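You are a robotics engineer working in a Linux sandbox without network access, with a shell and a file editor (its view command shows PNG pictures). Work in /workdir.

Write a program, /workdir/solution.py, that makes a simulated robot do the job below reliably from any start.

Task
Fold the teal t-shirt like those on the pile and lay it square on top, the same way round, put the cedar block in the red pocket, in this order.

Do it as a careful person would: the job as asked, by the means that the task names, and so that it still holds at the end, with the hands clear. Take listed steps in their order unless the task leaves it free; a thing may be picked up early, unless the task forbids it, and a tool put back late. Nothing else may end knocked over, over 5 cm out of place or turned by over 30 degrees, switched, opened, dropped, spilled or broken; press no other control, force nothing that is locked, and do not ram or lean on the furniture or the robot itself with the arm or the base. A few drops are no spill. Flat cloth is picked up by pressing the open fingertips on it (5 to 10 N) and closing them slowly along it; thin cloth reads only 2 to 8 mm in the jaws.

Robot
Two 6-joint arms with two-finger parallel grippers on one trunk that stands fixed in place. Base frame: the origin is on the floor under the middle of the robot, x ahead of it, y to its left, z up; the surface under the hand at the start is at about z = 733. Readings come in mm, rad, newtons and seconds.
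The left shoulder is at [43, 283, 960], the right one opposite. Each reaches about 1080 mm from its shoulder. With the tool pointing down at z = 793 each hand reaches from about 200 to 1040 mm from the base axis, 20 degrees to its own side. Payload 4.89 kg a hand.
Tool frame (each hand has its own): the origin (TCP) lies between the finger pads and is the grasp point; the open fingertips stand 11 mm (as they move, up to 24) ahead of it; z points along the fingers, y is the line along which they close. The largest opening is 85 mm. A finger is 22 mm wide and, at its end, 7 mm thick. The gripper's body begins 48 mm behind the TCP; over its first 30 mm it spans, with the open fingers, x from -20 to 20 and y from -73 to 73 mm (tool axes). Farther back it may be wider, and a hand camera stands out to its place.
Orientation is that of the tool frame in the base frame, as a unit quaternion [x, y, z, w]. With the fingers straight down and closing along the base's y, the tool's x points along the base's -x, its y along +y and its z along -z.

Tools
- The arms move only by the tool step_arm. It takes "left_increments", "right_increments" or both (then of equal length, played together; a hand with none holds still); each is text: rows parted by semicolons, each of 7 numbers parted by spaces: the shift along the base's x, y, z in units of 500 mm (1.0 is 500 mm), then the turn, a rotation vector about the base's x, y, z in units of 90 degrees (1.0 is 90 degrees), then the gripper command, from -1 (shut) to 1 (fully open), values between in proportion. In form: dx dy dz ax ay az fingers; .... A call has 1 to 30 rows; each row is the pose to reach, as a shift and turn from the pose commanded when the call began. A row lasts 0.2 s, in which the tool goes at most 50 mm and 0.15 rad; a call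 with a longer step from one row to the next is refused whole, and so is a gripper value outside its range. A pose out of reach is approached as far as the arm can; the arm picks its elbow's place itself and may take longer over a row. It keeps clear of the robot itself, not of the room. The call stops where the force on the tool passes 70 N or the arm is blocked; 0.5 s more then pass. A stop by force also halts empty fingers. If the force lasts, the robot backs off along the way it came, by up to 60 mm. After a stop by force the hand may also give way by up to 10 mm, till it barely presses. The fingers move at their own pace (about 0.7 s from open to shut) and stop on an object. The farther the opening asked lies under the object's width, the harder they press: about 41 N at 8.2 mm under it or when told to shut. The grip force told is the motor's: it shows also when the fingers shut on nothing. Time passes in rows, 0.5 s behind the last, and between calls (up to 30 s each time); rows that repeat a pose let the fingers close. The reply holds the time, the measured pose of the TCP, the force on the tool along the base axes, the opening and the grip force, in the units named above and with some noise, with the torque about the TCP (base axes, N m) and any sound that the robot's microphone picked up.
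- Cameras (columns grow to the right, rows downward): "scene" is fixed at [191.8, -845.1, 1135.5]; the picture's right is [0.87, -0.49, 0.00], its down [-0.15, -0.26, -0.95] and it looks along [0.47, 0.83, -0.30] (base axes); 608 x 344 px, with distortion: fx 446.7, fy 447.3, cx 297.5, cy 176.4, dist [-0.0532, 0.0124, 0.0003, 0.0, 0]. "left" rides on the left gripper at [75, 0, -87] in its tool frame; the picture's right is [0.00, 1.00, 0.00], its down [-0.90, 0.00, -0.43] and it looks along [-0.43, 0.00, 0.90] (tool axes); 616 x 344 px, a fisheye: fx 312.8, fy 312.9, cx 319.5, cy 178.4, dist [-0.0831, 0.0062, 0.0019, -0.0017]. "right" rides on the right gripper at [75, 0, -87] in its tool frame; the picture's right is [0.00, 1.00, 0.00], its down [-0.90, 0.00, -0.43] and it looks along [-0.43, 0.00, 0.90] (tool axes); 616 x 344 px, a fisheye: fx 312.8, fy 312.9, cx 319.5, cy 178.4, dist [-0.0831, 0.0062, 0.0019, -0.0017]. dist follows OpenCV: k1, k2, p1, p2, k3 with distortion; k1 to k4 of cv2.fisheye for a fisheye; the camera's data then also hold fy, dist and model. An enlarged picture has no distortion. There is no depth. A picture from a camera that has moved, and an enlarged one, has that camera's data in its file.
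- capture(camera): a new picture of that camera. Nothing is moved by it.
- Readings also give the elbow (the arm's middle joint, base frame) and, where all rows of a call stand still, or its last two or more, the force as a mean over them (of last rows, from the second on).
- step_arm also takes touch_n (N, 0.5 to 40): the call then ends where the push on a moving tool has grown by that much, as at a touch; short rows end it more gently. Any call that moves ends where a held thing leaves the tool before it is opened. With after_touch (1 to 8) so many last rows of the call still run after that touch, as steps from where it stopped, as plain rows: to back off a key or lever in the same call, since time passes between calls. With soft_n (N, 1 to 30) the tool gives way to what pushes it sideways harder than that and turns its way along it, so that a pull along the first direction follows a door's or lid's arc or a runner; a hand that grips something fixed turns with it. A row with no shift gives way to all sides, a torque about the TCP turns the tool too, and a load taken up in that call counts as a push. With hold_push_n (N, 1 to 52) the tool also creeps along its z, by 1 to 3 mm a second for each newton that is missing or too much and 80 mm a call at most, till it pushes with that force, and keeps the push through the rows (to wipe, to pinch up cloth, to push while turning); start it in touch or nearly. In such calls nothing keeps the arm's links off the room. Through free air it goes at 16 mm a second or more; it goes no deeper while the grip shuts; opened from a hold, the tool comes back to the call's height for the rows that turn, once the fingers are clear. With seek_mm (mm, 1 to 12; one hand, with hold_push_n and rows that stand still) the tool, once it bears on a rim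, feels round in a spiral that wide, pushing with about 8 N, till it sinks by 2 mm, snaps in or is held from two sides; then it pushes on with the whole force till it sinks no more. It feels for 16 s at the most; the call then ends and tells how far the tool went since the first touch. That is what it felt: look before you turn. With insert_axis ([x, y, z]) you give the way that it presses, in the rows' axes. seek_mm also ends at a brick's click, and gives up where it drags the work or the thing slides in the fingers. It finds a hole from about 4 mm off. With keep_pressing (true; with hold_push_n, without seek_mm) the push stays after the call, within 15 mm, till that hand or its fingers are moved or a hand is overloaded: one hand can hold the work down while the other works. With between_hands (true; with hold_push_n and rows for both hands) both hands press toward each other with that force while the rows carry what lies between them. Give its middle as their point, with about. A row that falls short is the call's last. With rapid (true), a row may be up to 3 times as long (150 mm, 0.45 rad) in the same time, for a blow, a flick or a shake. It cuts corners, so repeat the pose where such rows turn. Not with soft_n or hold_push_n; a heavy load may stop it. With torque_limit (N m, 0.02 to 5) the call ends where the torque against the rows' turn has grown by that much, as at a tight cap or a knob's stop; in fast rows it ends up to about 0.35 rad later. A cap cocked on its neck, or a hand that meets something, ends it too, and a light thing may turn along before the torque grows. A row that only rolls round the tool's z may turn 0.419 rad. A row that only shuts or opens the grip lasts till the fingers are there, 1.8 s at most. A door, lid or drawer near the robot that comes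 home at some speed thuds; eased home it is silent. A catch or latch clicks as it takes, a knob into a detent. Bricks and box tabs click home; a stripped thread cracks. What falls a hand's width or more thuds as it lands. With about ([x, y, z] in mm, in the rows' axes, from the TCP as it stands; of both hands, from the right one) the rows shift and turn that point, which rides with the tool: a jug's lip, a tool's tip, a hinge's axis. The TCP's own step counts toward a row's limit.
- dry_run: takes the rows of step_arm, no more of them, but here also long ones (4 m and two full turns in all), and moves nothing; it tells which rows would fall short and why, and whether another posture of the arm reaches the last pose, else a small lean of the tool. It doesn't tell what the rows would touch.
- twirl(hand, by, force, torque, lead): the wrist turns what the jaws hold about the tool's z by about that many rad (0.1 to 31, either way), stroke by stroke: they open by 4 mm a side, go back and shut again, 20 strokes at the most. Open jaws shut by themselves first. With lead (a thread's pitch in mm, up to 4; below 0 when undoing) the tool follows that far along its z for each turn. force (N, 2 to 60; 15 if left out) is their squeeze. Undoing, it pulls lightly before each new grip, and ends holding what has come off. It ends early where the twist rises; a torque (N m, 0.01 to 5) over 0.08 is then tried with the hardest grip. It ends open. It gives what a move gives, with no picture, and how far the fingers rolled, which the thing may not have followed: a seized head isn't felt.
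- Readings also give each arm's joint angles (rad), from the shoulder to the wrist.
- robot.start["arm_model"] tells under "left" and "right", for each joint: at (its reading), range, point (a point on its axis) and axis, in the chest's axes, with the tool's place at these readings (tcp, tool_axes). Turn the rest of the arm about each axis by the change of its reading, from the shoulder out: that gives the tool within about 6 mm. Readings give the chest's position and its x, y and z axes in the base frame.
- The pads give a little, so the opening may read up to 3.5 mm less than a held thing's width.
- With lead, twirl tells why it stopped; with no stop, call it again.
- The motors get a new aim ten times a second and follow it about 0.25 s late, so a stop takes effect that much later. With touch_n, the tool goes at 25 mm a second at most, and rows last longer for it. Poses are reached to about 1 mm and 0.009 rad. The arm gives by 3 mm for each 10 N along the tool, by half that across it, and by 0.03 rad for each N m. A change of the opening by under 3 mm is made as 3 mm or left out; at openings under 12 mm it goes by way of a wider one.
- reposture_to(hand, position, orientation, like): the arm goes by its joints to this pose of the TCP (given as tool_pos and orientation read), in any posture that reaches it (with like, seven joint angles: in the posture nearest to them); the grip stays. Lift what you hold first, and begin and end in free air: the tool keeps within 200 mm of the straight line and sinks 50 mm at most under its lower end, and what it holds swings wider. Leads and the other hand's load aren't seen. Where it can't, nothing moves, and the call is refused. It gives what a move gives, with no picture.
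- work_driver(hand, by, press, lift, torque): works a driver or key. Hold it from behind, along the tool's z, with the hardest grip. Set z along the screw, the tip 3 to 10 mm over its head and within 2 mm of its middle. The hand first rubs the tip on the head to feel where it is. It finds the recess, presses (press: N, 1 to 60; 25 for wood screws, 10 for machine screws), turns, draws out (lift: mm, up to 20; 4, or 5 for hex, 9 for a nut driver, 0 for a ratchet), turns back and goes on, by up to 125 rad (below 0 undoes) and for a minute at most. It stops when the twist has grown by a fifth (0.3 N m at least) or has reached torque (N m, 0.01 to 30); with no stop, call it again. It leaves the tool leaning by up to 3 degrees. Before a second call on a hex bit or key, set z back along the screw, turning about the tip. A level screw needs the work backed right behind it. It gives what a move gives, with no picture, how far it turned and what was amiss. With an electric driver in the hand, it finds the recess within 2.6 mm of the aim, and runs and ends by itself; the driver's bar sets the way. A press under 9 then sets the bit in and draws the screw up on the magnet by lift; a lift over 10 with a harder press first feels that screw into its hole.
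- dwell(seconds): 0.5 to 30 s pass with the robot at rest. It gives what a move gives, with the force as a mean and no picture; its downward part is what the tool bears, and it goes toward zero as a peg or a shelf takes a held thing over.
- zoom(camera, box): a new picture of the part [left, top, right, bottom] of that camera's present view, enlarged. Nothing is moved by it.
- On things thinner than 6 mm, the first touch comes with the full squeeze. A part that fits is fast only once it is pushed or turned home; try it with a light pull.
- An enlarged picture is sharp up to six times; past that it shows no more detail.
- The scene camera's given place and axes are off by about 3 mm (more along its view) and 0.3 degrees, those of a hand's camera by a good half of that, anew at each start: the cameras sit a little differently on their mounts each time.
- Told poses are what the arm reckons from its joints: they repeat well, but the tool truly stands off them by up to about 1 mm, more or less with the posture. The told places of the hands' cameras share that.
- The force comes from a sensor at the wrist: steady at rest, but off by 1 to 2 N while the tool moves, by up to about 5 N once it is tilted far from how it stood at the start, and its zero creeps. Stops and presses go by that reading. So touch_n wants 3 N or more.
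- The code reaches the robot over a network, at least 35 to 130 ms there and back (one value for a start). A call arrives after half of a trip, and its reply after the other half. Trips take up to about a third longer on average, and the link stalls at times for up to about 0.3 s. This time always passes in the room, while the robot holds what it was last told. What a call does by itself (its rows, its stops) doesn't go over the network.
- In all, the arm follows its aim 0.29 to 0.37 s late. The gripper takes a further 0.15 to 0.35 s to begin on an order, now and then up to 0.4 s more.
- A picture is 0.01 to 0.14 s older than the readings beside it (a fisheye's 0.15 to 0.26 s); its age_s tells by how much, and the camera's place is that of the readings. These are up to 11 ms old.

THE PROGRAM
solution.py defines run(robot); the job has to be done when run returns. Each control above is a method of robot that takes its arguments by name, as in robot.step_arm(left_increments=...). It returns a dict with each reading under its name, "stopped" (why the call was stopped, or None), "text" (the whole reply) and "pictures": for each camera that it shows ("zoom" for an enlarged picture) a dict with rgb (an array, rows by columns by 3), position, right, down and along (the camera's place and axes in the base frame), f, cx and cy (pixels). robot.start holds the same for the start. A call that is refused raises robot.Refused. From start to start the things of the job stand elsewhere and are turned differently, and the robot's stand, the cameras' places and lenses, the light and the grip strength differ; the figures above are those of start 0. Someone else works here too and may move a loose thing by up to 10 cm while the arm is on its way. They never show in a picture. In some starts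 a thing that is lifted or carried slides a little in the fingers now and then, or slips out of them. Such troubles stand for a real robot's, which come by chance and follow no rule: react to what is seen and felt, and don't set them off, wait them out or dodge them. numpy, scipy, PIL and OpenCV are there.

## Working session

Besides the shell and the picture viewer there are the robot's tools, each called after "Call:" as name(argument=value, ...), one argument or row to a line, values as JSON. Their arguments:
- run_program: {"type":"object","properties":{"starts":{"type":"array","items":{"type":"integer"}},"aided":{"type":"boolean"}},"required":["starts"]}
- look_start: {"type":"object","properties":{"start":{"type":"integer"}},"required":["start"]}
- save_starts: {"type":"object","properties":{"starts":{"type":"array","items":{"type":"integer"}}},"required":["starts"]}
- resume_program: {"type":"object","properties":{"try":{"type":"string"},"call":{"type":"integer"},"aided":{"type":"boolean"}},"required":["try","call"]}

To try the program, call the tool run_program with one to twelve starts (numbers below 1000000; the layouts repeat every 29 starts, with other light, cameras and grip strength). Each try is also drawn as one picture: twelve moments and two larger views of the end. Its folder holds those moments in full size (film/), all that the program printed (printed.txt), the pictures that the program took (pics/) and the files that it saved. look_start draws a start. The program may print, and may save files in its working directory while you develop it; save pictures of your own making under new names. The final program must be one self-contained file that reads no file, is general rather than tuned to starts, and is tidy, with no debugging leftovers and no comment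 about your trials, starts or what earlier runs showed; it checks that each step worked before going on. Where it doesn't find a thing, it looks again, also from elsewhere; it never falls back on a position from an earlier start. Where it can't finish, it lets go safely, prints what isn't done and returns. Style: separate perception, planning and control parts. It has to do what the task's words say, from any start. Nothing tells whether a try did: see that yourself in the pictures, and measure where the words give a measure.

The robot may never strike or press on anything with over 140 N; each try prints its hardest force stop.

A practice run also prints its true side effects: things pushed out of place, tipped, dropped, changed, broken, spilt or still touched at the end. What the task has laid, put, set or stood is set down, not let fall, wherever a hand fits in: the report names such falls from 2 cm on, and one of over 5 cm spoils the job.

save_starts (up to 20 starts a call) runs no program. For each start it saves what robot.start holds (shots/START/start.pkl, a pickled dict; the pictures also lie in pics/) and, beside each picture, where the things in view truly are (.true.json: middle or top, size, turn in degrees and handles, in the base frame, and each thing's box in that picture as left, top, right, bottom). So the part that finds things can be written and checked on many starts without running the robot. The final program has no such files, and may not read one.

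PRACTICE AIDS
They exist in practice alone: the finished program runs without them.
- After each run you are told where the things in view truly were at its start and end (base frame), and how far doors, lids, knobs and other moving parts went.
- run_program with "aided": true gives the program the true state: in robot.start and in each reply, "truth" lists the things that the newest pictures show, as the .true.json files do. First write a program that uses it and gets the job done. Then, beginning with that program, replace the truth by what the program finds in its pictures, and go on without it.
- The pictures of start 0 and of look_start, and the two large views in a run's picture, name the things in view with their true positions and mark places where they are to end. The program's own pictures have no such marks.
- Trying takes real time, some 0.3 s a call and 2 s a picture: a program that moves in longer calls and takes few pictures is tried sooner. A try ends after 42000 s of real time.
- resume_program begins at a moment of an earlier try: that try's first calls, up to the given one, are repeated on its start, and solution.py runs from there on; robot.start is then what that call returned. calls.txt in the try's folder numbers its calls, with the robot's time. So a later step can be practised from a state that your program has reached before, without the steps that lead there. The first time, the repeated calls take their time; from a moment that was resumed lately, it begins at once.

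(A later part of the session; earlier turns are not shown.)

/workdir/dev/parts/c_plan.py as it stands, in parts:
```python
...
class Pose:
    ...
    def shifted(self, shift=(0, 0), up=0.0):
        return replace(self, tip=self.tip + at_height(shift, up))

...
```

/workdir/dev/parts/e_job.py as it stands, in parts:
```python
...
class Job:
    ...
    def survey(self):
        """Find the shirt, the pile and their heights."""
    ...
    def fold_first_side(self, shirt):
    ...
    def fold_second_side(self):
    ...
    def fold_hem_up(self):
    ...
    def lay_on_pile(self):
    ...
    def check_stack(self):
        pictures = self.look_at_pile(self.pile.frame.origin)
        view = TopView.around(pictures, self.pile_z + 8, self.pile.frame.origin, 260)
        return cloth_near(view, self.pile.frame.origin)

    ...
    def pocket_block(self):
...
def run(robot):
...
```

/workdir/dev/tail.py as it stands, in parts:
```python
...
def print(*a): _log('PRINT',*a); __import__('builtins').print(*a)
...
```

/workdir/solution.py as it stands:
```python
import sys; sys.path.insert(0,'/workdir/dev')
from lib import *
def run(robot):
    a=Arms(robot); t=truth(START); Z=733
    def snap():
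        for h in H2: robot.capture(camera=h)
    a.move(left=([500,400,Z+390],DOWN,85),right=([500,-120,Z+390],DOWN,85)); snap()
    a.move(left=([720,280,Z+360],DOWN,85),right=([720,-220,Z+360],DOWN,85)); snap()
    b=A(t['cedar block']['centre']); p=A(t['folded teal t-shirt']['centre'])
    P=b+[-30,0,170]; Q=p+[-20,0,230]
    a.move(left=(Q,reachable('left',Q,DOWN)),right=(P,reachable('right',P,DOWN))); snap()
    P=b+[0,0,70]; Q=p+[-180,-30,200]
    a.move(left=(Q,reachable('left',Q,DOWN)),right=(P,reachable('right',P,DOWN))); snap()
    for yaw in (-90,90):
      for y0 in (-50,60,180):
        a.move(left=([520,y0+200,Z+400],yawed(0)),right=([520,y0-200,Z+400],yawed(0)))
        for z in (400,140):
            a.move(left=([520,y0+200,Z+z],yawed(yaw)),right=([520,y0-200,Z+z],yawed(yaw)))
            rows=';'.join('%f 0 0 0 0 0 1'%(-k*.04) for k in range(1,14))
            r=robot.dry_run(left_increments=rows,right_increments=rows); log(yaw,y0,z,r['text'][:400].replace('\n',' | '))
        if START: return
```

```bash
cd /workdir && cat dev/parts/e_job.py dev/tail.py dev/build.py dev/show.py dev/t3.py dev/offline.py
```

```text
# ---------------------------------------------------------------------------------------------
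# The job
# ---------------------------------------------------------------------------------------------

class Job:
    def __init__(self, robot):
        self.hands = Hands(robot)
        self.z = ROUGH_DESK_Z
        self.desk = None  # Frame of the work area
        self.pile = None  # Rectangle, along toward the collars
        self.pile_z = None
        self.width = None  # of the folded shirt
        self.scale = 1.0  # of the shirt against the pattern
        self.place = None  # where the shirt was last known to lie
        self.seen = []  # the pictures that it was last seen in
        self.frame = None  # of the shirt: hem middle, toward the collar

    # Looking

    def park(self, hand):
        self.hands.move({hand: Pose.upright((520, 380 * SIDE[hand]), self.z + 260, 0, FULL_GAP)})

    def look_down(self, place, height, apart=140.0):
        return self.hands.look_from({hand: viewpoint(hand, place, self.z, height, SIDE[hand] * apart)
                                     for hand in HANDS})

    def look_at_shirt(self, thickness, depths=(0,), height=340):
        """Look at the place where the shirt should be, and follow it if it lies off that place."""
        for _ in range(3):
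            self.seen = [p for depth in depths for p in self.look_down(self.place + (depth, 0), height)]
            cloth = cloth_near(TopView.around(self.seen, self.z + thickness, self.place, 400), self.place)
            off, self.place = np.linalg.norm(cloth.middle - self.place), cloth.middle
            if off < 70:
                break
        return cloth

    def look_at_pile(self, place):
        return [picture for shift in ((-50, 30), (40, -70)) for picture in
                self.hands.look_from({"left": viewpoint("left", place + (shift[0], 0), self.z, 330, shift[1])})]

    def survey(self):
        """Find the shirt, the pile and their heights."""
        pictures, found = [], None
        for count, place in enumerate(((520, 100), (800, 100), (650, 300), (650, -150))):
            pictures += self.look_down(np.array(place, float), 370, apart=230)
            found = find_shirt_and_pile(TopView.around(pictures, self.z, (720, 100), (480, 800), 3.0))
            if found and count:
                break
        if not found:
            raise Trouble("the shirt and the pile were not both found")
        self.place = found[0].middle
        self.hands.follow([{"right": Pose.upright(self.place + (-120, -60), self.z + height, 0, PINCH_GAP)}
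                           for height in (90, 32)])
        self.hands.touch_down("right", 64)
        self.z = self.hands.pose("right").tip[2] - 3.3
        self.hands.move({"right": self.hands.pose("right").shifted(up=90)})
        self.park("right")

        over_pile = self.look_at_pile(found[1].middle)
        self.pile_z = print_height(over_pile, found[1].middle, self.z + np.arange(10, 110, 2.0)) + 4
        self.read_pile(over_pile, found[1].middle, 0)
        shirt = read_shirt(self.look_at_shirt(3, (-130, 130)))
        chest = chest_sample(self.seen, self.z + 3, shirt)
        self.read_pile(over_pile, found[1].middle, collar_heading(over_pile, self.pile_z, self.pile, chest))
        self.desk = work_area(shirt, self.pile)
        self.width = self.pile.width - 2
        return shirt

    def read_pile(self, pictures, place, collar):
        view = TopView.around(pictures, self.pile_z - 12, place, 260)
        self.pile = read_rectangle(cloth_near(view, place).points, collar)

    # Folding

    def come_down_on(self, grips, clearance=12.0, first=()):
        """Bring the open fingers just over the cloth, and see that it still lies as it was seen."""
        hover = {hand: in_reach(hand, grip.shifted(up=clearance).backed(70)) for hand, grip in grips.items()}
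        self.hands.follow([*first, hover])
        for picture, grip in zip(self.hands.pictures(grips), grips.values()):
            if cloth_has_moved(self.seen, [picture], self.z + clearance / 2, grip.tip):
                raise Trouble("the shirt has been moved")
        self.hands.move({hand: grip.shifted(up=clearance) for hand, grip in grips.items()}, 30)

    def choose_side(self, shirt):
        """The shirt's frame as its smoother side shows it, with `across` pointing to that side."""
        def cost(side):
            frame = shirt.frame.facing(side * shirt.frame.across)
            pull = plan_first_grips(frame, shirt.scale, self.width, self.desk, self.z).pull
            crossing = max(0.0, frame.point(225, 100)[1] * np.sign(frame.across[1]) - 150)
            return max(shirt.rumpled[side] - 12, 0) + 0.1 * np.linalg.norm(pull) + 0.02 * crossing
        frame = shirt.frame.facing(min((1, -1), key=cost) * shirt.frame.across)
        outline = shirt.cloth.outline[frame.local(shirt.cloth.outline)[:, 1] > 20]
        frame, self.scale, _ = PATTERN.fit(frame, shirt.scale, outline, free_scale=True)
        return frame

    def fold_first_side(self, shirt):
        frame = self.choose_side(shirt)
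        plan = plan_first_grips(frame, self.scale, self.width, self.desk, self.z)
        near_hand, far_hand = plan.near_hand, OTHER[plan.near_hand]
        grips = {near_hand: in_reach(near_hand, plan.near, plan.away)}
        if plan.pull.any():
            waiting = in_reach(far_hand, plan.far.shifted(plan.pull, 20), plan.away).backed(130)
            self.come_down_on(grips, first=[{far_hand: in_reach(far_hand, waiting)}])
            self.hands.pinch([near_hand])
            self.hands.move({near_hand: self.hands.pose(near_hand).shifted(plan.pull)}, 20)
            frame = replace(frame, origin=frame.origin + plan.pull)
            self.seen = self.hands.pictures([far_hand])
            far = plan.far.tip[:2] + plan.pull
            outline = cloth_near(TopView.around(self.seen, self.z + 3, far, 300), far).outline
            frame, _, _ = PATTERN.fit(frame, self.scale, outline[np.linalg.norm(outline - far, axis=1) < 200])
            plan = plan_first_grips(frame, self.scale, self.width, self.desk, self.z)
            grips = {}
        grips[far_hand] = in_reach(far_hand, plan.far.shifted(up=12), plan.away).shifted(up=-12)
        self.come_down_on(grips)
        self.hands.pinch(grips)

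        hang = self.width / 2 + FOLD_TAKE_UP + HALF_PATTERN[:, 1].max() * self.scale
        lift, lay = plan_first_fold(self.hands.poses(), hang, frame.point(220 * self.scale), self.desk, self.z)
        self.hands.follow(lift, 35)
        self.hands.follow(lay, 25)
        self.hands.let_go(HANDS)
        hem_hand = near_hand if frame.along @ plan.away > 0 else far_hand
        along = -SIDE[hem_hand] * self.desk.across
        self.frame = Frame(lay[-1][hem_hand].tip[:2] - 18 * along - (self.width / 2 - 12) * self.desk.along,
                           along, self.desk.along)
        self.place = self.frame.point(235 * self.scale, -60)

    def read_half_folded(self):
        """The shirt with its first side folded in, and how far that fold lies from the middle line."""
        cloth = self.look_at_shirt(4, height=380)
        unfolded = cloth.outline[self.frame.local(cloth.outline)[:, 1] < 50]
        self.frame, _, _ = PATTERN.fit(self.frame, self.scale, unfolded)
        fold = edge_line(self.frame.local(cloth.points), 1, 1, (20, 400 * self.scale))
        return cloth, float(np.polyval(fold, 220 * self.scale))

    def fold_second_side(self):
        cloth, first_line = self.read_half_folded()
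        line = np.clip(self.width - first_line, first_line - 12, first_line + 12)
        sleeve_hand, grips = plan_second_grips(self.frame, self.scale, cloth, self.z)
        pull = plan_pull(self.frame, self.scale, self.width, self.desk, self.z)
        self.come_down_on(grips)
        self.hands.pinch(grips)
        self.hands.follow(plan_second_fold(self.frame, grips, sleeve_hand, line, pull, self.z), 25)
        self.hands.let_go(HANDS, 24, {sleeve_hand: 38 * self.frame.across})
        self.place = self.frame.point(220 * self.scale, -pull - PINCH_GAP / 2)

    def fold_hem_up(self):
        cloth = self.look_at_shirt(6, height=300)
        hem, neck, hem_width = read_strip(cloth, heading(self.frame.along))
        grips, way = plan_hem_fold(hem, neck, hem_width, self.desk, self.z)
        middle = np.mean([grip.tip for grip in grips.values()], axis=0)
        apart = {hand: in_reach(hand, grip.shifted(0.7 * (grip.tip - middle) + (-40, 30 * SIDE[hand], 0), 150))
                 for hand, grip in grips.items()}
        self.come_down_on(grips, 20, first=[apart])
        self.hands.pinch(grips)
        self.hands.follow(way, 25)
        self.hands.let_go(HANDS, 26)
        self.part_hands()
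        self.frame = Frame.turned(hem, heading(neck - hem))
        self.place = 0.25 * hem + 0.75 * neck

    def part_hands(self):
        """Each hand goes up and toward its own side."""
        self.hands.move({hand: in_reach(hand, pose.shifted(90 * unit(ARM_BASE[hand][:2] - pose.tip[:2]), 70))
                         for hand, pose in self.hands.poses().items()})

    def lay_on_pile(self):
        self.read_pile(self.look_at_pile(self.pile.frame.origin), self.pile.frame.origin,
                       heading(self.pile.frame.along))
        packet = read_rectangle(self.look_at_shirt(13, height=280).points, heading(self.frame.along))
        self.park("right")
        grip, yaw = plan_ridge_grip(packet, self.z)
        self.come_down_on({"left": grip}, 26)
        self.hands.gather("left")
        lift, lay = plan_stacking(packet, yaw, self.pile, self.z, self.pile_z)
        self.hands.follow(lift, 25)
        self.hands.follow(lay, 15)
        self.hands.let_go(["left"])

    def check_stack(self):
        pictures = self.look_at_pile(self.pile.frame.origin)
        view = TopView.around(pictures, self.pile_z + 8, self.pile.frame.origin, 260)
        return cloth_near(view, self.pile.frame.origin)

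    # The block

    def search_block(self):
        """Look over the desk for the block, and look closely at each thing that might be it."""
        rejected = []
        for hand, ahead, aside in (("right", 280, -290), ("right", 200, -60), ("left", 150, 200),
                                   ("right", 100, -400), ("left", 50, 400)):
            self.park(OTHER[hand])
            place = self.desk.point(ahead, aside)
            pictures = [p for shift in (-50, 50) for p in
                        self.hands.look_from({hand: viewpoint(hand, place + (shift, 0), self.z, 300, shift)})]
            for _ in range(3):
                guess = find_block(pictures, self.z, place, 260, rejected)
                if guess is None:
                    break
                block = self.look_at_block(hand, guess.frame.origin, self.z)
                if block:
                    return hand, block
                rejected.append(guess.frame.origin)
        raise Trouble("the block was not found")

    def look_at_block(self, hand, place, ground_z):
        pictures = self.hands.look_from({hand: viewpoint(hand, place, self.z, 150)})
        block = find_block(pictures, ground_z, place, 130)
        return block if block and block.contrast > 0.17 else None

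    def pick_block(self, hand, block):
        grip, span = plan_block_grip(hand, block, self.z, long_way=hand == "left")
        self.hands.move({hand: in_reach(hand, grip.shifted(up=130))})
        again = find_block(self.hands.look_from({hand: grip.shifted(up=60)}), self.z, block.frame.origin, 60)
        if again is None or np.linalg.norm(again.frame.origin - block.frame.origin) > 9:
            raise Trouble("the block has been moved")
        self.hands.move({hand: grip}, 20)
        self.hands.follow([{hand: grip.opened(span - 12)}] * 2)
        if abs(self.hands.gap(hand) - span) > 6:
            raise Trouble("the fingers missed the block")
        self.hands.move({hand: self.hands.pose(hand).shifted(up=30)}, 15)

    def set_block_down(self, hand, place, yaw, ground_z):
        held = self.hands.pose(hand)
        over = Pose.upright(place, held.tip[2], yaw, held.gap)
        self.hands.move({hand: over}, 25)
        self.hands.move({hand: replace(over, tip=at_height(place, ground_z + 20))}, 15)
        self.hands.touch_down(hand, 24)
        self.hands.let_go([hand], self.hands.gap(hand) + 14)

    def pocket_block(self):
        hand, block = self.search_block()
        if hand == "right":
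            self.pick_block(hand, block)
            place = self.desk.point(30, 0)
            self.set_block_down(hand, place, heading(self.desk.across), self.z)
            self.park(hand)
        else:
            place = block.frame.origin
        near = self.pile.frame.origin - 150 * self.desk.along
        pocket = find_pocket(self.hands.look_from({"left": viewpoint("left", near, self.z, 240)}), self.z + 12, near)
        block = self.look_at_block("left", place, self.z)
        self.pick_block("left", block)
        self.set_block_down("left", pocket.frame.origin, wrap(heading(pocket.frame.across), 180), self.z + 5)
        self.park("left")


def run(robot):
    job = Job(robot)
    job.fold_first_side(job.survey())
    job.fold_second_side()
    job.fold_hem_up()
    job.lay_on_pile()
    job.check_stack()
    job.pocket_block()


# ---- development only
import os as _os, re as _re, time as _time, pickle as _pickle, traceback as _tb
_START=int((_re.findall(r'start(\d+)',_os.getcwd()) or [0])[-1]); _LOG=open('log.txt','w'); _T0=_time.time(); _tiles=[]; _J=[]
def _log(*a): _LOG.write(' '.join(str(np.round(x,1).tolist()) if isinstance(x,(np.ndarray,float,np.floating)) else str(x) for x in a)+'\n'); _LOG.flush()
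def print(*a): _log('PRINT',*a); __import__('builtins').print(*a)
def _add(rgb,tag=''):
    rgb=np.clip(rgb,0,255).astype(np.uint8); h,w=rgb.shape[:2]; f=min(480/w,300/h)
    a=cv2.resize(rgb,(int(w*f),int(h*f)),interpolation=cv2.INTER_AREA); t=np.zeros((300,480,3),np.uint8); t[:a.shape[0],:a.shape[1]]=a
    cv2.putText(t,'%d:%d %s'%(_START,len(_tiles),tag),(3,20),0,.7,(255,255,0),2); _tiles.append(t); sh=_tiles+[t*0]*(-len(_tiles)%3)
    for k in range(0,len(sh),9): cv2.imwrite('sheet%d.jpg'%(k//9),np.vstack([np.hstack(sh[i:i+3]) for i in range(k,min(k+9,len(sh)),3)])[:,:,::-1])
def _top(pics,z,c,span,tag=''): _add(TopView.around(pics,z,c,(span,span*1.6),span/150).rgb[::-1,::-1],tag)
def _zoom(at,size,tag=''):
    robot=_J[0].hands.robot; c=robot.start['pictures']['scene']; d=np.array(at)-c['position']; z=d@c['along']; u=c['cx']+c['f']*(d@c['right'])/z; v=c['cy']+c['f']*(d@c['down'])/z
    H,W=c['rgb'].shape[:2]; w=min(c['f']*size/z,W/2-1); hh=min(w*.625,H/2-1); u=np.clip(u,w,W-w); v=np.clip(v,hh,H-hh)
    _add(robot.zoom(camera='scene',box=[int(u-w),int(v-hh),int(u+w),int(v+hh)])['pictures']['zoom']['rgb'],tag)
def _hook(owner,name,after=None,before=None):
    if not (hasattr(owner,name) if owner else name in globals()): return
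    f=getattr(owner,name) if owner else globals()[name]
    def g(*a,**k):
        if before: before(*a)
        try: r=f(*a,**k)
        except Trouble as e:
            if not hasattr(e,'told'):
                e.told=1; rd=_J[0].hands.reading
                _log('TROUBLE',name,e,'t%.0f'%rd['t'],'>'.join('%s'%x.name for x in _tb.extract_tb(e.__traceback__)[1:]),[l[:200] for l in rd['text'].split('\n') if not _re.match(r'(left_|right_|t:|chest|.* joints allow)',l)])
            raise
        if after: after(r,*a)
        return r
    setattr(owner,name,g) if owner else globals().__setitem__(name,g)
_hook(Job,'__init__',lambda r,j,*a:_J.append(j))
for _n in ('survey','fold_first_side','fold_second_side','fold_hem_up','lay_on_pile','pocket_block','lay_again','square_up'):
    _hook(Job,_n,lambda r,j,*a,n=_n:_log('done',n,'t%.0f w%.0f'%(j.hands.reading['t'],_time.time()-_T0)))
_hook(Job,'survey',lambda r,j:_log('survey z',j.z,'pile',j.pile_z-j.z,j.pile.frame.origin,heading(j.pile.frame.along),j.pile.length,j.pile.width))
_hook(Job,'choose_side',lambda r,j,s:_log('side',r.across,'sc %.3f'%j.scale,{k:round(v) for k,v in s.rumpled.items()}))
_hook(Job,'look_at_shirt',lambda r,j,th,*a:_top(j.seen,j.z+th,j.place,{3:270,4:230,6:160}.get(th,125)))
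_hook(Job,'read_half_folded',lambda r,j:_log('half',r[1],'turn',wrap(heading(j.frame.along)-heading(j.desk.across),180)))
_hook(Hands,'_confirm_cloth',lambda r,h,hs:_log('grip',*['%s %.1f'%(x[0],h.gap(x)) for x in hs]))
_hook(None,'plan_pull',lambda r,*a:_log('pull',r))
_hook(None,'read_strip',lambda r,c,a:_log('strip len',np.linalg.norm(r[1]-r[0]),'hemw',r[2],'w',read_rectangle(c.points,a).width))
_hook(None,'plan_ridge_grip',lambda r,p,z:(_log('packet',p.length,p.width),_zoom(at_height(p.frame.origin,z),190)))
_hook(Job,'look_at_block',lambda r,*a:_log('block',*([r.frame.origin,heading(r.frame.along),r.size,'%.2f'%r.contrast] if r else [None])))
def _stack(r,j):
    l=j.pile.frame.local(r.points); _log('stack',l.min(0),l.max(0),'pile',j.pile.length/2,j.pile.width/2)
    v=TopView(_last[0],j.pile_z+10,j.pile.frame,(150,240),1.); im=np.ascontiguousarray(v.rgb[::-1,::-1]); a,b=int(j.pile.length/2),int(j.pile.width/2)
    cv2.rectangle(im,(240-b,150-a),(240+b,150+a),(255,0,255),1); _add(im); _zoom(at_height(j.pile.frame.origin,j.pile_z),190)
_last=[None]
_hook(Job,'look_at_pile',lambda r,*a:_last.__setitem__(0,r))
_hook(Job,'check_stack',_stack)
import glob,sys
s=''.join(open(f).read() for f in sorted(glob.glob('/workdir/dev/parts/*.py')))
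if 'clean' not in sys.argv:
    s+=open('/workdir/dev/tail.py').read()
    if len(sys.argv)>1: s+='_V=%s.get(_START,{}); globals().update(_V); _log("var",_V)\n'%sys.argv[1]
compile(s,'s','exec'); open('/workdir/solution.py','w').write(s)
import sys,glob,cv2,numpy as np,os,re
last=sorted(glob.glob('/workdir/runs/*'))[-1]; pre=os.path.basename(last).split('_')[0]
ds=sorted(glob.glob(f'/workdir/runs/{pre}_*'),key=lambda d:int(re.findall(r'start(\d+)',d)[0])); rows=[]
pick=[int(x) for x in sys.argv[1].split(',')] if len(sys.argv)>1 and sys.argv[1]!='all' else None
pat=sys.argv[2] if len(sys.argv)>2 else '.'
for d in ds:
    print('##',os.path.basename(d))
    if os.path.exists(d+'/log.txt'): print(''.join(re.sub(r"[\[\]{}',:]",'',l)[:260].rstrip()+'\n' for l in open(d+'/log.txt') if re.search(pat,l)),end='')
    t=[]
    for f in sorted(glob.glob(d+'/sheet*.jpg')):
        im=cv2.imread(f); t+=[im[i:i+300,j:j+480] for i in range(0,len(im),300) for j in(0,480,960)]
    t=[x for x in t if x.mean()>2]
    if pick: t=[t[i] for i in pick if -len(t)<=i<len(t)]
    if t: rows.append(t)
n=max(map(len,rows)); rows=[np.hstack(t+[t[0]*0]*(n-len(t))) for t in rows]
if n<=2 and len(rows)>2:
    k=4//n; rows+=[rows[0]*0]*(-len(rows)%k); rows=[np.hstack(rows[i:i+k]) for i in range(0,len(rows),k)]
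im=np.vstack(rows); f=min(1,1900/im.shape[1],1600/im.shape[0])
cv2.imwrite('/workdir/dev/v.jpg',cv2.resize(im,None,fx=f,fy=f,interpolation=cv2.INTER_AREA))
# plan all 29 layouts from the truth; report leans and arm clearance
from offline import *
from lib import clearance
import pickle
A=np.array
class Fake:
    Refused=KeyError
def lean(p): return np.degrees(np.arccos(-p.rotation.apply([0,0,1])[2]))
for s in range(29):
    t=truth(s); T=t['teal t-shirt']; z=T['neck'][2]-2. if 'cedar block' not in t else t['cedar block']['foot_top_z'][0]
    oc=A(T['own_corners'])[:,:2]; fr=S.Frame.turned(A(T['centre'][:2]),S.heading(T['neck'][:2]-A(T['centre'][:2]))); fr.origin=fr.point(-232)
    pts=A([fr.point(*p) for p in S.PATTERN.points]); shirt=S.Shirt(fr,1.,{},S.Cloth(pts,pts,pts,2))
    pile=S.Rectangle(S.Frame.turned(A(t['folded teal t-shirt']['centre'][:2])-[10,0],t['keeping tray']['yaw']+91),215,183)
    desk=S.work_area(shirt,pile); out=[]
    def chk(way):
        H=S.Hands.__new__(S.Hands); H.poses=lambda hs:{h:way[0][h] for h in hs}; rows=H._rows(way,40)
        c=min(clearance(r['left'].tcp,r['left'].rotation,r['right'].tcp,r['right'].rotation) for r in rows) if len(way[0])>1 else 0
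        return 'c%d l%d'%(c,max(lean(p) for r in rows for p in r.values()))
    for side in (1,-1):
        try:
            f=fr.facing(A([0,side])); p=S.plan_first_grips(f,1.,181,desk,z); fh=S.OTHER[p.near_hand]
            held={p.near_hand:p.near.shifted(p.pull),fh:S.in_reach(fh,p.far.shifted(p.pull),p.away)}
            look={h:S.viewpoint(h,fr.point(232)+(130,0),z,340,S.SIDE[h]*140) for h in S.HANDS}
            hov={h:g.backed(80) for h,g in held.items()}
            lift,lay=S.plan_first_fold(held,358,f.point(220)+p.pull,desk,z); out.append('%s pull%d %s %s'%('LR'[side<0],np.linalg.norm(p.pull),chk([look,hov]),chk([held]+lift+lay)))
        except S.Trouble as e: out.append(str(e))
    for sg in (1,-1):
        try:
            f=S.Frame(desk.point(310-78,-220*sg),sg*desk.across,desk.along); pull=S.plan_pull(f,1.,181,desk,z)
            g,way=S.plan_hem_fold(f.point(0,-pull-15),f.point(435,-pull-15),178,desk,z)
            pk=S.Rectangle(S.Frame.turned(f.point(330,-pull-15),S.heading(f.along)),215,181); gr,yaw=S.plan_ridge_grip(pk,z); a,b=S.plan_stacking(pk,yaw,pile,z,z+44)
            out.append('p%d %s r%d %s'%(pull,chk([g]+way),lean(gr),chk(a)[3:]))
        except S.Trouble as e: out.append(str(e))
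    print(s,' | '.join(out))
import sys,glob,json,cv2,numpy as np
sys.path.insert(0,'/workdir/dev')
from geo import truth,loadpic
import types
S=types.ModuleType('sol'); sys.modules['sol']=S
exec(compile(''.join(open(f).read() for f in sorted(glob.glob('/workdir/dev/parts/*.py'))),'sol','exec'),S.__dict__)
from scipy.spatial.transform import Rotation as Rot
def pic(f,gap=85):
    c=loadpic(f); R=Rot.align_vectors([c['right'],c['along']],[[0,1,0],[-.4276,0,.904]])[0]
    return S.Picture(c,np.array(c['position'])-R.apply([75,0,-87]),R,gap)
def img(v): return np.ascontiguousarray(np.clip(v.rgb,0,255).astype(np.uint8)[::-1,::-1,::-1])
def dots(im,v,P,col,r=0):
    o=v.points[-1,-1]; a=(v.points[-2,-1]-o)/v.cell**2; b=(v.points[-1,-2]-o)/v.cell**2
    for p in np.atleast_2d(P): cv2.circle(im,(int(round((p[:2]-o)@b)),int(round((p[:2]-o)@a))),r,col,-1)
def sheet(ims,n,f='/workdir/dev/v.jpg'):
    ims=ims+[ims[0]*0]*(-len(ims)%n); cv2.imwrite(f,np.vstack([np.hstack(ims[i:i+n]) for i in range(0,len(ims),n)]))
```

```bash
cd /workdir/dev && sed -i 's/np.arccos(-p.rotation.apply(\[0,0,1\])\[2\])/np.arccos(np.clip(-p.rotation.apply([0,0,1])[2],-1,1))/' t3.py && python3 t3.py; nproc; cat geo.py | head -40
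```

```text
0 L pull0 c42 l20 c77 l20 | R pull0 c30 l3 c32 l0 | p70 c31 l20 r0 l0 | p90 c31 l20 r0 l0
1 L pull0 c31 l3 c41 l3 | R pull0 c55 l15 c73 l15 | p110 c31 l20 r0 l0 | p90 c31 l20 r0 l0
2 L pull0 c57 l17 c75 l18 | R pull0 c44 l6 c48 l7 | p130 c31 l20 r0 l0 | p110 c31 l20 r0 l0
3 L pull84 c60 l15 c48 l15 | R pull45 c76 l15 c65 l16 | p161 c31 l28 r0 l7 | p161 c31 l26 r0 l7
4 L pull0 c58 l7 c57 l10 | R pull0 c61 l18 c68 l18 | p110 c31 l20 r0 l0 | p90 c31 l20 r0 l0
5 L pull0 c46 l0 c48 l0 | R pull0 c30 l0 c32 l0 | p40 c31 l20 r0 l0 | p40 c31 l22 r0 l0
6 L pull0 c90 l1 c94 l0 | R pull0 c36 l7 c34 l9 | p80 c31 l20 r0 l0 | p60 c31 l20 r0 l0
7 L pull104 c70 l15 c60 l17 | R pull55 c56 l15 c45 l15 | p161 c31 l21 r0 l13 | p161 c31 l22 r0 l13
8 L pull0 c42 l1 c45 l0 | R pull0 c51 l3 c57 l7 | p50 c31 l20 r0 l0 | p30 c31 l20 r0 l0
9 L pull54 c76 l15 c96 l15 | R pull0 c39 l13 c26 l14 | p100 c31 l20 r0 l3 | p110 c31 l20 r0 l9
10 L pull0 c16 l15 c26 l5 | R pull135 c36 l17 c66 l18 | p70 c31 l20 r0 l0 | p80 c31 l20 r0 l0
11 L pull0 c0 l5 c-1 l2 | R pull0 c60 l19 c107 l20 | p50 c31 l21 r0 l0 | p30 c31 l21 r0 l0
12 L pull0 c32 l3 c28 l0 | R pull0 c100 l6 c101 l9 | p0 c31 l20 r0 l0 | p0 c31 l21 r0 l0
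13 L pull0 c37 l1 c40 l0 | R pull0 c40 l1 c48 l5 | p70 c31 l22 r0 l0 | p70 c31 l20 r0 l0
14 L pull0 c17 l0 c28 l3 | R pull0 c51 l3 c55 l7 | p70 c31 l20 r0 l0 | p80 c31 l20 r0 l0
15 L pull45 c48 l15 c41 l18 | R pull0 c92 l11 c87 l13 | p161 c31 l20 r0 l5 | p150 c31 l20 r0 l5
16 L pull75 c65 l16 c53 l17 | R pull95 c64 l15 c52 l17 | p161 c29 l30 r0 l8 | p161 c23 l35 r0 l7
17 L pull0 c-31 l3 c-20 l3 | R pull0 c131 l3 c140 l6 | p20 c31 l20 r0 l0 | p10 c31 l20 r0 l0
18 L pull44 c40 l15 c28 l17 | R pull114 c69 l17 c83 l17 | p161 c31 l23 r0 l7 | p161 c31 l20 r0 l7
19 L pull0 c65 l7 c64 l0 | R pull34 c41 l15 c73 l18 | p0 c31 l20 r0 l0 | p0 c31 l20 r0 l0
20 L pull0 c57 l0 c60 l0 | R pull0 c58 l3 c55 l6 | p20 c31 l21 r0 l0 | p0 c31 l21 r0 l0
21 L pull0 c64 l1 c62 l0 | R pull0 c62 l1 c69 l7 | p0 c31 l20 r0 l0 | p0 c31 l20 r0 l0
22 L pull0 c46 l13 c42 l15 | R pull0 c69 l3 c72 l0 | p80 c31 l21 r0 l0 | p90 c31 l21 r0 l0
23 L pull0 c74 l6 c72 l8 | R pull0 c29 l0 c33 l0 | p30 c31 l20 r0 l0 | p50 c31 l20 r0 l0
24 L pull0 c55 l1 c55 l0 | R pull0 c66 l15 c106 l15 | p0 c31 l20 r0 l0 | p0 c31 l20 r0 l0
25 L pull0 c16 l13 c20 l8 | R pull135 c41 l15 c69 l15 | p50 c31 l20 r0 l0 | p70 c31 l20 r0 l0
26 L pull0 c18 l0 c19 l0 | R pull0 c76 l0 c80 l0 | p30 c31 l20 r0 l0 | p40 c31 l20 r0 l0
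27 L pull0 c37 l0 c37 l0 | R pull0 c82 l0 c85 l0 | p10 c31 l20 r0 l0 | p0 c31 l20 r0 l0
28 L pull0 c30 l0 c29 l0 | R pull0 c87 l0 c90 l0 | p10 c31 l20 r0 l0 | p0 c31 l20 r0 l0
2
import numpy as np, cv2, json, pickle
def project(cam,P):
    P=np.asarray(P,float); d=P-np.asarray(cam['position'])
    x=d@np.asarray(cam['right']); y=d@np.asarray(cam['down']); z=d@np.asarray(cam['along'])
    k=cam.get('dist'); fy=cam.get('fy',cam['f'])
    if cam.get('model')=='fisheye':
        r=np.hypot(x,y)+1e-9; t=np.arctan2(r,z); t2=t*t
        td=t*(1+t2*(k[0]+t2*(k[1]+t2*(k[2]+t2*k[3]))))
        u=cam['f']*td*x/r+cam['cx']; v=fy*td*y/r+cam['cy']; ok=t<1.15
    else:
        zz=np.maximum(z,1e-6); a=x/zz;b=y/zz; r2=a*a+b*b; ok=(z>0)&(r2<1.2)
        if k is not None:
            s=1+r2*(k[0]+r2*(k[1]+r2*k[4]))
            a,b=a*s+2*k[2]*a*b+k[3]*(r2+2*a*a), b*s+k[2]*(r2+2*b*b)+2*k[3]*a*b
        u=cam['f']*a+cam['cx']; v=fy*b+cam['cy']
    return u,v,ok
def ortho(cam,z,x0,x1,y0,y1,res=1.0):
    # up = +x, left = +y
    xs=np.arange(x1,x0,-res); ys=np.arange(y1,y0,-res)
    X,Y=np.meshgrid(xs,ys,indexing='ij')
    u,v,ok=project(cam,np.stack([X,Y,np.full_like(X,z)],-1))
    u[~ok]=-10
    return cv2.remap(cam['rgb'],u.astype('f'),v.astype('f'),cv2.INTER_CUBIC)
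def truth(s):
    th={}
    for c in ['scene','left','right']:
        for t in json.load(open(f'/workdir/shots/{s}/pics/000_{c}.true.json'))['things']:
            n=t['name']
            if n.startswith('folded'):
                if n in th and th[n]['centre'][2]>=t['centre'][2]: continue
            th[n]=t
    return th
def loadpic(path):
    c=json.load(open(path[:-4]+'.json')); c['rgb']=cv2.imread(path)[:,:,::-1].copy(); return c
```

```bash
cd /workdir/dev && cat exp_A2.py; grep -n "def gather" -A22 lib.py; grep -n "def pinch" -A22 lib.py
```

```text
import sys; sys.path.insert(0,'/workdir/dev')
from lib import *
def run(robot):
    V=START//29%6
    FV,G,ins,LL,EI,RL=[(102,56,22,35,12,0),(102,70,22,55,12,25),(102,40,14,55,8,25),(102,84,32,55,8,0),(96,56,22,55,16,25),(96,70,28,35,10,0)][V]
    log('var',FV,G,ins,LL,EI,RL)
    a=Arms(robot); tr=robot.start['truth']; T=thing(tr,'teal t-shirt'); S=ShirtFrame(T); Z=thing(tr,'cedar block')['foot_top_z'][0]
    pile=thing(tr,'folded teal t-shirt'); a.st=lambda *x:None
    def st(t): log('g',t,*['%.1f/%.0f'%(a.r[h+'_finger_gap'],a.r[h+'_grasp_force']) for h in H2])
    C=S(225,0,Z+100); E=C[0]-280; yc=C[1]; gap=30; W=2*FV-24
    P={'left':S(420,FV,Z+34),'right':S(18,FV,Z+34)}
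    R={h:reachable(h,P[h],DOWN) for h in P}
    a.path([{h:(P[h]+[0,0,100],R[h],gap) for h in P},{h:(P[h],) for h in P}],step=45)
    press_shut(a,H2,gap)
    p0={h:a.pos(h) for h in P}; mid=(p0['left']+p0['right'])/2; half=(p0['left']-p0['right'])/2; half[2]=0; half*=1+4/400
    def both(m,ang,ln=0):
        Q=Rz(ang); o={}
        for h,sg in(('left',1),('right',-1)):
            p=A(m,float)+sg*Q.apply(half); o[h]=(p,reachable(h,p,Q*DOWN))
        return o
    x0=E-20; y0=yc-30
    a.path([both(mid+[0,5,60],0),both(mid+[-30,60,200],0),both([mid[0]-60,yc,Z+24+330],-20),both([(mid[0]+x0)/2-30,yc,Z+24+375],-55),both([x0,y0,Z+24+375],-90)],step=35)
    a.path([both([x0+60,y0,Z+24+335],-90),both([x0+220,y0,Z+24+175],-90),both([E+350,y0,Z+24+40],-90),both([E+390,y0,Z+24+10],-90)],step=25)
    let_go(a,H2); xf=E+390+13
    # ---- second side
    r=robot.capture(camera='scene'); T=shirt_log(r['truth'],'1')
    oc=A(T['own_corners']); hem=min(oc[:2],key=lambda p:p[0]); tp=min(oc[2:],key=lambda p:p[0])
    P={'left':A([tp[0]+EI+6,tp[1]-12,Z+34]),'right':A([hem[0]+EI,hem[1]+18,Z+34])}
    a.path([{h:(P[h]+[0,0,70],yawed(-90),gap) for h in P},{h:(P[h],) for h in P}],step=45)
    press_shut(a,H2,gap); st('side'); drag=150
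    D={h:xf-P[h][0] for h in P}; xf-=drag
    p={h:a.pos(h) for h in P}
    for h in P: p[h][0]=xf-D[h]+12
    way=[{h:(p[h]+[0,0,8],) for h in P}]
    for f in np.linspace(0,1,7)[1:]:
        w={}; Q=lean(yawed(-90),[-1,0],RL*f)
        for h in P:
            xe=xf-W+(D[h]-W-10-14); L=xe-p[h][0]
            w[h]=(A([p[h][0]+L*(1-np.cos(np.pi*f))/2,p[h][1],Z+2+0.36*L*np.sin(np.pi*f)+f*(16 if h=='left' else 10)])-Q.apply([0,0,23]),Q)
        way.append(w)
    a.path(way,step=25); a.path([{h:(None,None,24) for h in P}]); a.path([{h:(a.pos(h)+[38,0,0],) for h in P},{h:(a.pos(h)+[45,0,70],) for h in P}],step=20)
    Cs=A([xf-W/2,y0,Z])
    a.move(left=([550,yc+330,Z+250],DOWN)); topview(a,'right',Cs,Z,f'V{V}',span=190,height=330); T=shirt_log(a.truth,'2')
    # ---- half fold
    cs=A(T['corners']); hc=cs[np.argsort(cs[:,1])[:2]]; hc=hc[np.argsort(hc[:,0])]; yn=T['neck'][1]
    R={'left':lean(DOWN,[-1,0],3),'right':lean(DOWN,[1,0],22)}
    P={'left':A([hc[1,0]-26,hc[1,1]+EI+2,Z]),'right':A([hc[0,0]+26,hc[0,1]+EI+2,Z])}
    def tipat(p,Q,g=None): return (p-Q.apply([0,0,23]),Q,g)
    a.path([{'right':tipat(P['right']+[-30,0,100],R['right'],34)},{h:tipat(P[h]+[0,0,70],R[h],34) for h in P},{h:tipat(P[h]+[0,0,22],R[h]) for h in P}],step=45)
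    press_shut(a,H2,34,30,2); st('hem')
    way=[]
    for f in np.linspace(0,1,9)[1:]:
        w={}
        for h in P:
            L=yn-8-EI-14-P[h][1]
            w[h]=tipat(P[h]+[0,L*(1-np.cos(np.pi*f))/2,5+0.36*L*np.sin(np.pi*f)+f*18],lean(R[h],[0,-1],RL*f*.6))
        way.append(w)
    a.path(way,step=25); a.path([{h:(None,None,26) for h in P}]); a.path([{h:(a.pos(h)+[0,38,0],) for h in P},{h:(a.pos(h)+[0,40,70],) for h in P}],step=20)
    Cs=A([xf-W/2,yn-100,Z])
    a.move(right=([480,-200,Z+250],DOWN)); topview(a,'left',Cs,Z+15,span=150,height=300); T=shirt_log(a.truth,'3'); a.shot(at=Cs,size=200)
    # ---- transfer
    pc=A(pile['corners'])[:,:2]; far=pc[np.argsort(pc[:,0])[2:]]; d=far[0]-far[1]; u=unit([abs(d[1]),-d[0]*np.sign(d[1])]); ctr=far.mean(0)-100*u; zt=pile['top_z']
    cs=A(T['corners']); nose=cs[np.argsort(cs[:,1])[:2],:2].mean(0); n=A([0,1.]); g=nose+n*ins; h='left'; Lq=215-(G/2+ins)/2
    a.path([{h:(np.r_[g,Z+150],DOWN,G)},{h:(np.r_[g,Z+30+tip(G)],)}],step=45)
    gather(a,[h],G,0,9,35); st('nose'); p=a.pos(h); R1=yawed(90+angle(u)); g2=ctr-u*(108-(G/2+ins)/2*.8)
    a.path([{h:(p+[*(n*15),50],)},{h:(p+[*(n*70),140],)},{h:(np.r_[g+n*Lq*.8,zt+Lq+55],)}],step=25)
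    a.path([{h:(np.r_[g2+u*(Lq+5),zt+Lq+45],R1)}],step=25); way=[]
    a.shot(at=a.pos(h)-[0,0,130],size=250)
    for f in (0,.15,.35,.6,.85,1):
        xx=Lq*(1-f); zz=.6*Lq*(1-f)+.4*Lq*np.sqrt(1-f*f); Q=lean(R1,u,LL*min(1,f*1.3))
        way.append({h:tipat(np.r_[g2+u*xx,zt+zz+6+10*f],Q)})
    a.path(way,step=15); a.shot(at=np.r_[ctr,zt],size=200); let_go(a,[h],28)
    a.move(left=(None,DOWN)); topview(a,'left',np.r_[ctr+[10,0],Z],zt+15,span=150,height=300); shirt_log(a.truth,'4'); a.shot(at=np.r_[ctr,zt],size=200)
137:def gather(a,hs,g0,g1=0,force=8,depth=35,step=6):
138-    for h in hs: a.touch(h,depth,4)
139-    gs=np.linspace(g0,max(g1,20),int(np.ceil((g0-max(g1,20))/step))+1)
140-    pl={h:[(a.pos(h),a.rot(h),g0)]*3+[(a.pos(h)-a.rot(h).apply([0,0,tip(gs[k-1])-tip(g0)+.1*k]),a.rot(h),gs[k]) for k in range(1,len(gs))] for h in hs}
141-    for h in hs: pl[h].append(pl[h][-1][:2]+(g1,))
142-    a.rows(pl,hold_push_n=force)
143-def spread(a,h,g0,g1,step=6):
144-    gs=np.linspace(g0,g1,int(np.ceil((g1-g0)/step))+1)
145-    a.rows({h:[(a.pos(h)-a.rot(h).apply([0,0,tip(gs[k-1])-tip(g0)+.1*k]),a.rot(h),gs[k]) for k in range(1,len(gs))]})
64:    def pinch(s,h,force=7,rows=6):
65-        p,r,g=s.pos(h),s.rot(h),s.gap[h]
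66-        pl=[(p,r,g)]*2+[(p,r,g*(1-k/rows)) for k in range(1,rows+1)]+[(p,r,0)]*3
67-        return s.rows({h:pl},hold_push_n=force)
68-    def shot(s,cam='scene',at=None,size=400,tag=''):
69-        if at is not None:
70-            c=s.robot.start['pictures']['scene'] if 'scene' in s.robot.start.get('pictures',{}) else None
71-            if c is None:
72-                if not hasattr(s,'sc'): s.sc=s.robot.capture(camera='scene')['pictures']['scene']
73-                c=s.sc
74-            u,v,_=project(c,at); w=c['f']*size/np.linalg.norm(A(at)-c['position'])
75-            H,W=c['rgb'].shape[:2]; w=min(w,W/2-1); hh=min(w*.625,H/2-1); u=np.clip(u,w,W-w); v=np.clip(v,hh,H-hh)
76-            r=s.robot.zoom(camera='scene',box=[int(u-w),int(v-hh),int(u+w),int(v+hh)]); p=r['pictures']['zoom']
77-        else:
78-            r=s.robot.capture(camera=cam); p=r['pictures'][cam]
79-        s.n+=1; s.add(p['rgb'],tag); s.truth=r.get('truth'); return p
80-    def add(s,rgb,tag=''):
81-        h,w=rgb.shape[:2]; f=min(480/w,300/h)
82-        a=cv2.resize(rgb,(int(w*f),int(h*f)),interpolation=cv2.INTER_AREA); t=np.zeros((300,480,3),np.uint8); t[:a.shape[0],:a.shape[1]]=a
83-        cv2.putText(t,'%d %s'%(len(s.shots),tag),(3,15),0,.5,(255,255,0),1); s.shots.append(t)
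84-        sh=s.shots+[t*0]*(-len(s.shots)%3)
85-        for k in range(0,len(sh),9):
86-            cv2.imwrite('sheet%d.jpg'%(k//9),np.vstack([np.hstack(sh[i:i+3]) for i in range(k,min(k+9,len(sh)),3)])[:,:,::-1])
```

```bash
cd /workdir && python3 - <<'E'
import re
p='dev/parts/e_job.py'; s=open(p).read()
s=s.replace("grip.shifted(0.7 * (grip.tip - middle) + (-40, 30 * SIDE[hand], 0), 150)","grip.shifted(0.7 * (grip.tip - middle)[:2] + (-40, 30 * SIDE[hand]), 150)")
s=s[:s.index("def run(robot)")]+'''def run(robot):
    job = Job(robot)
    try:
        job.fold_first_side(job.survey())
        job.fold_second_side()
        job.fold_hem_up()
        job.lay_on_pile()
        job.check_stack()
        job.pocket_block()
    except Trouble as trouble:
        print("Not done:", trouble)
'''
open(p,'w').write(s)
E
python3 dev/build.py
```

```text
(no output)
```

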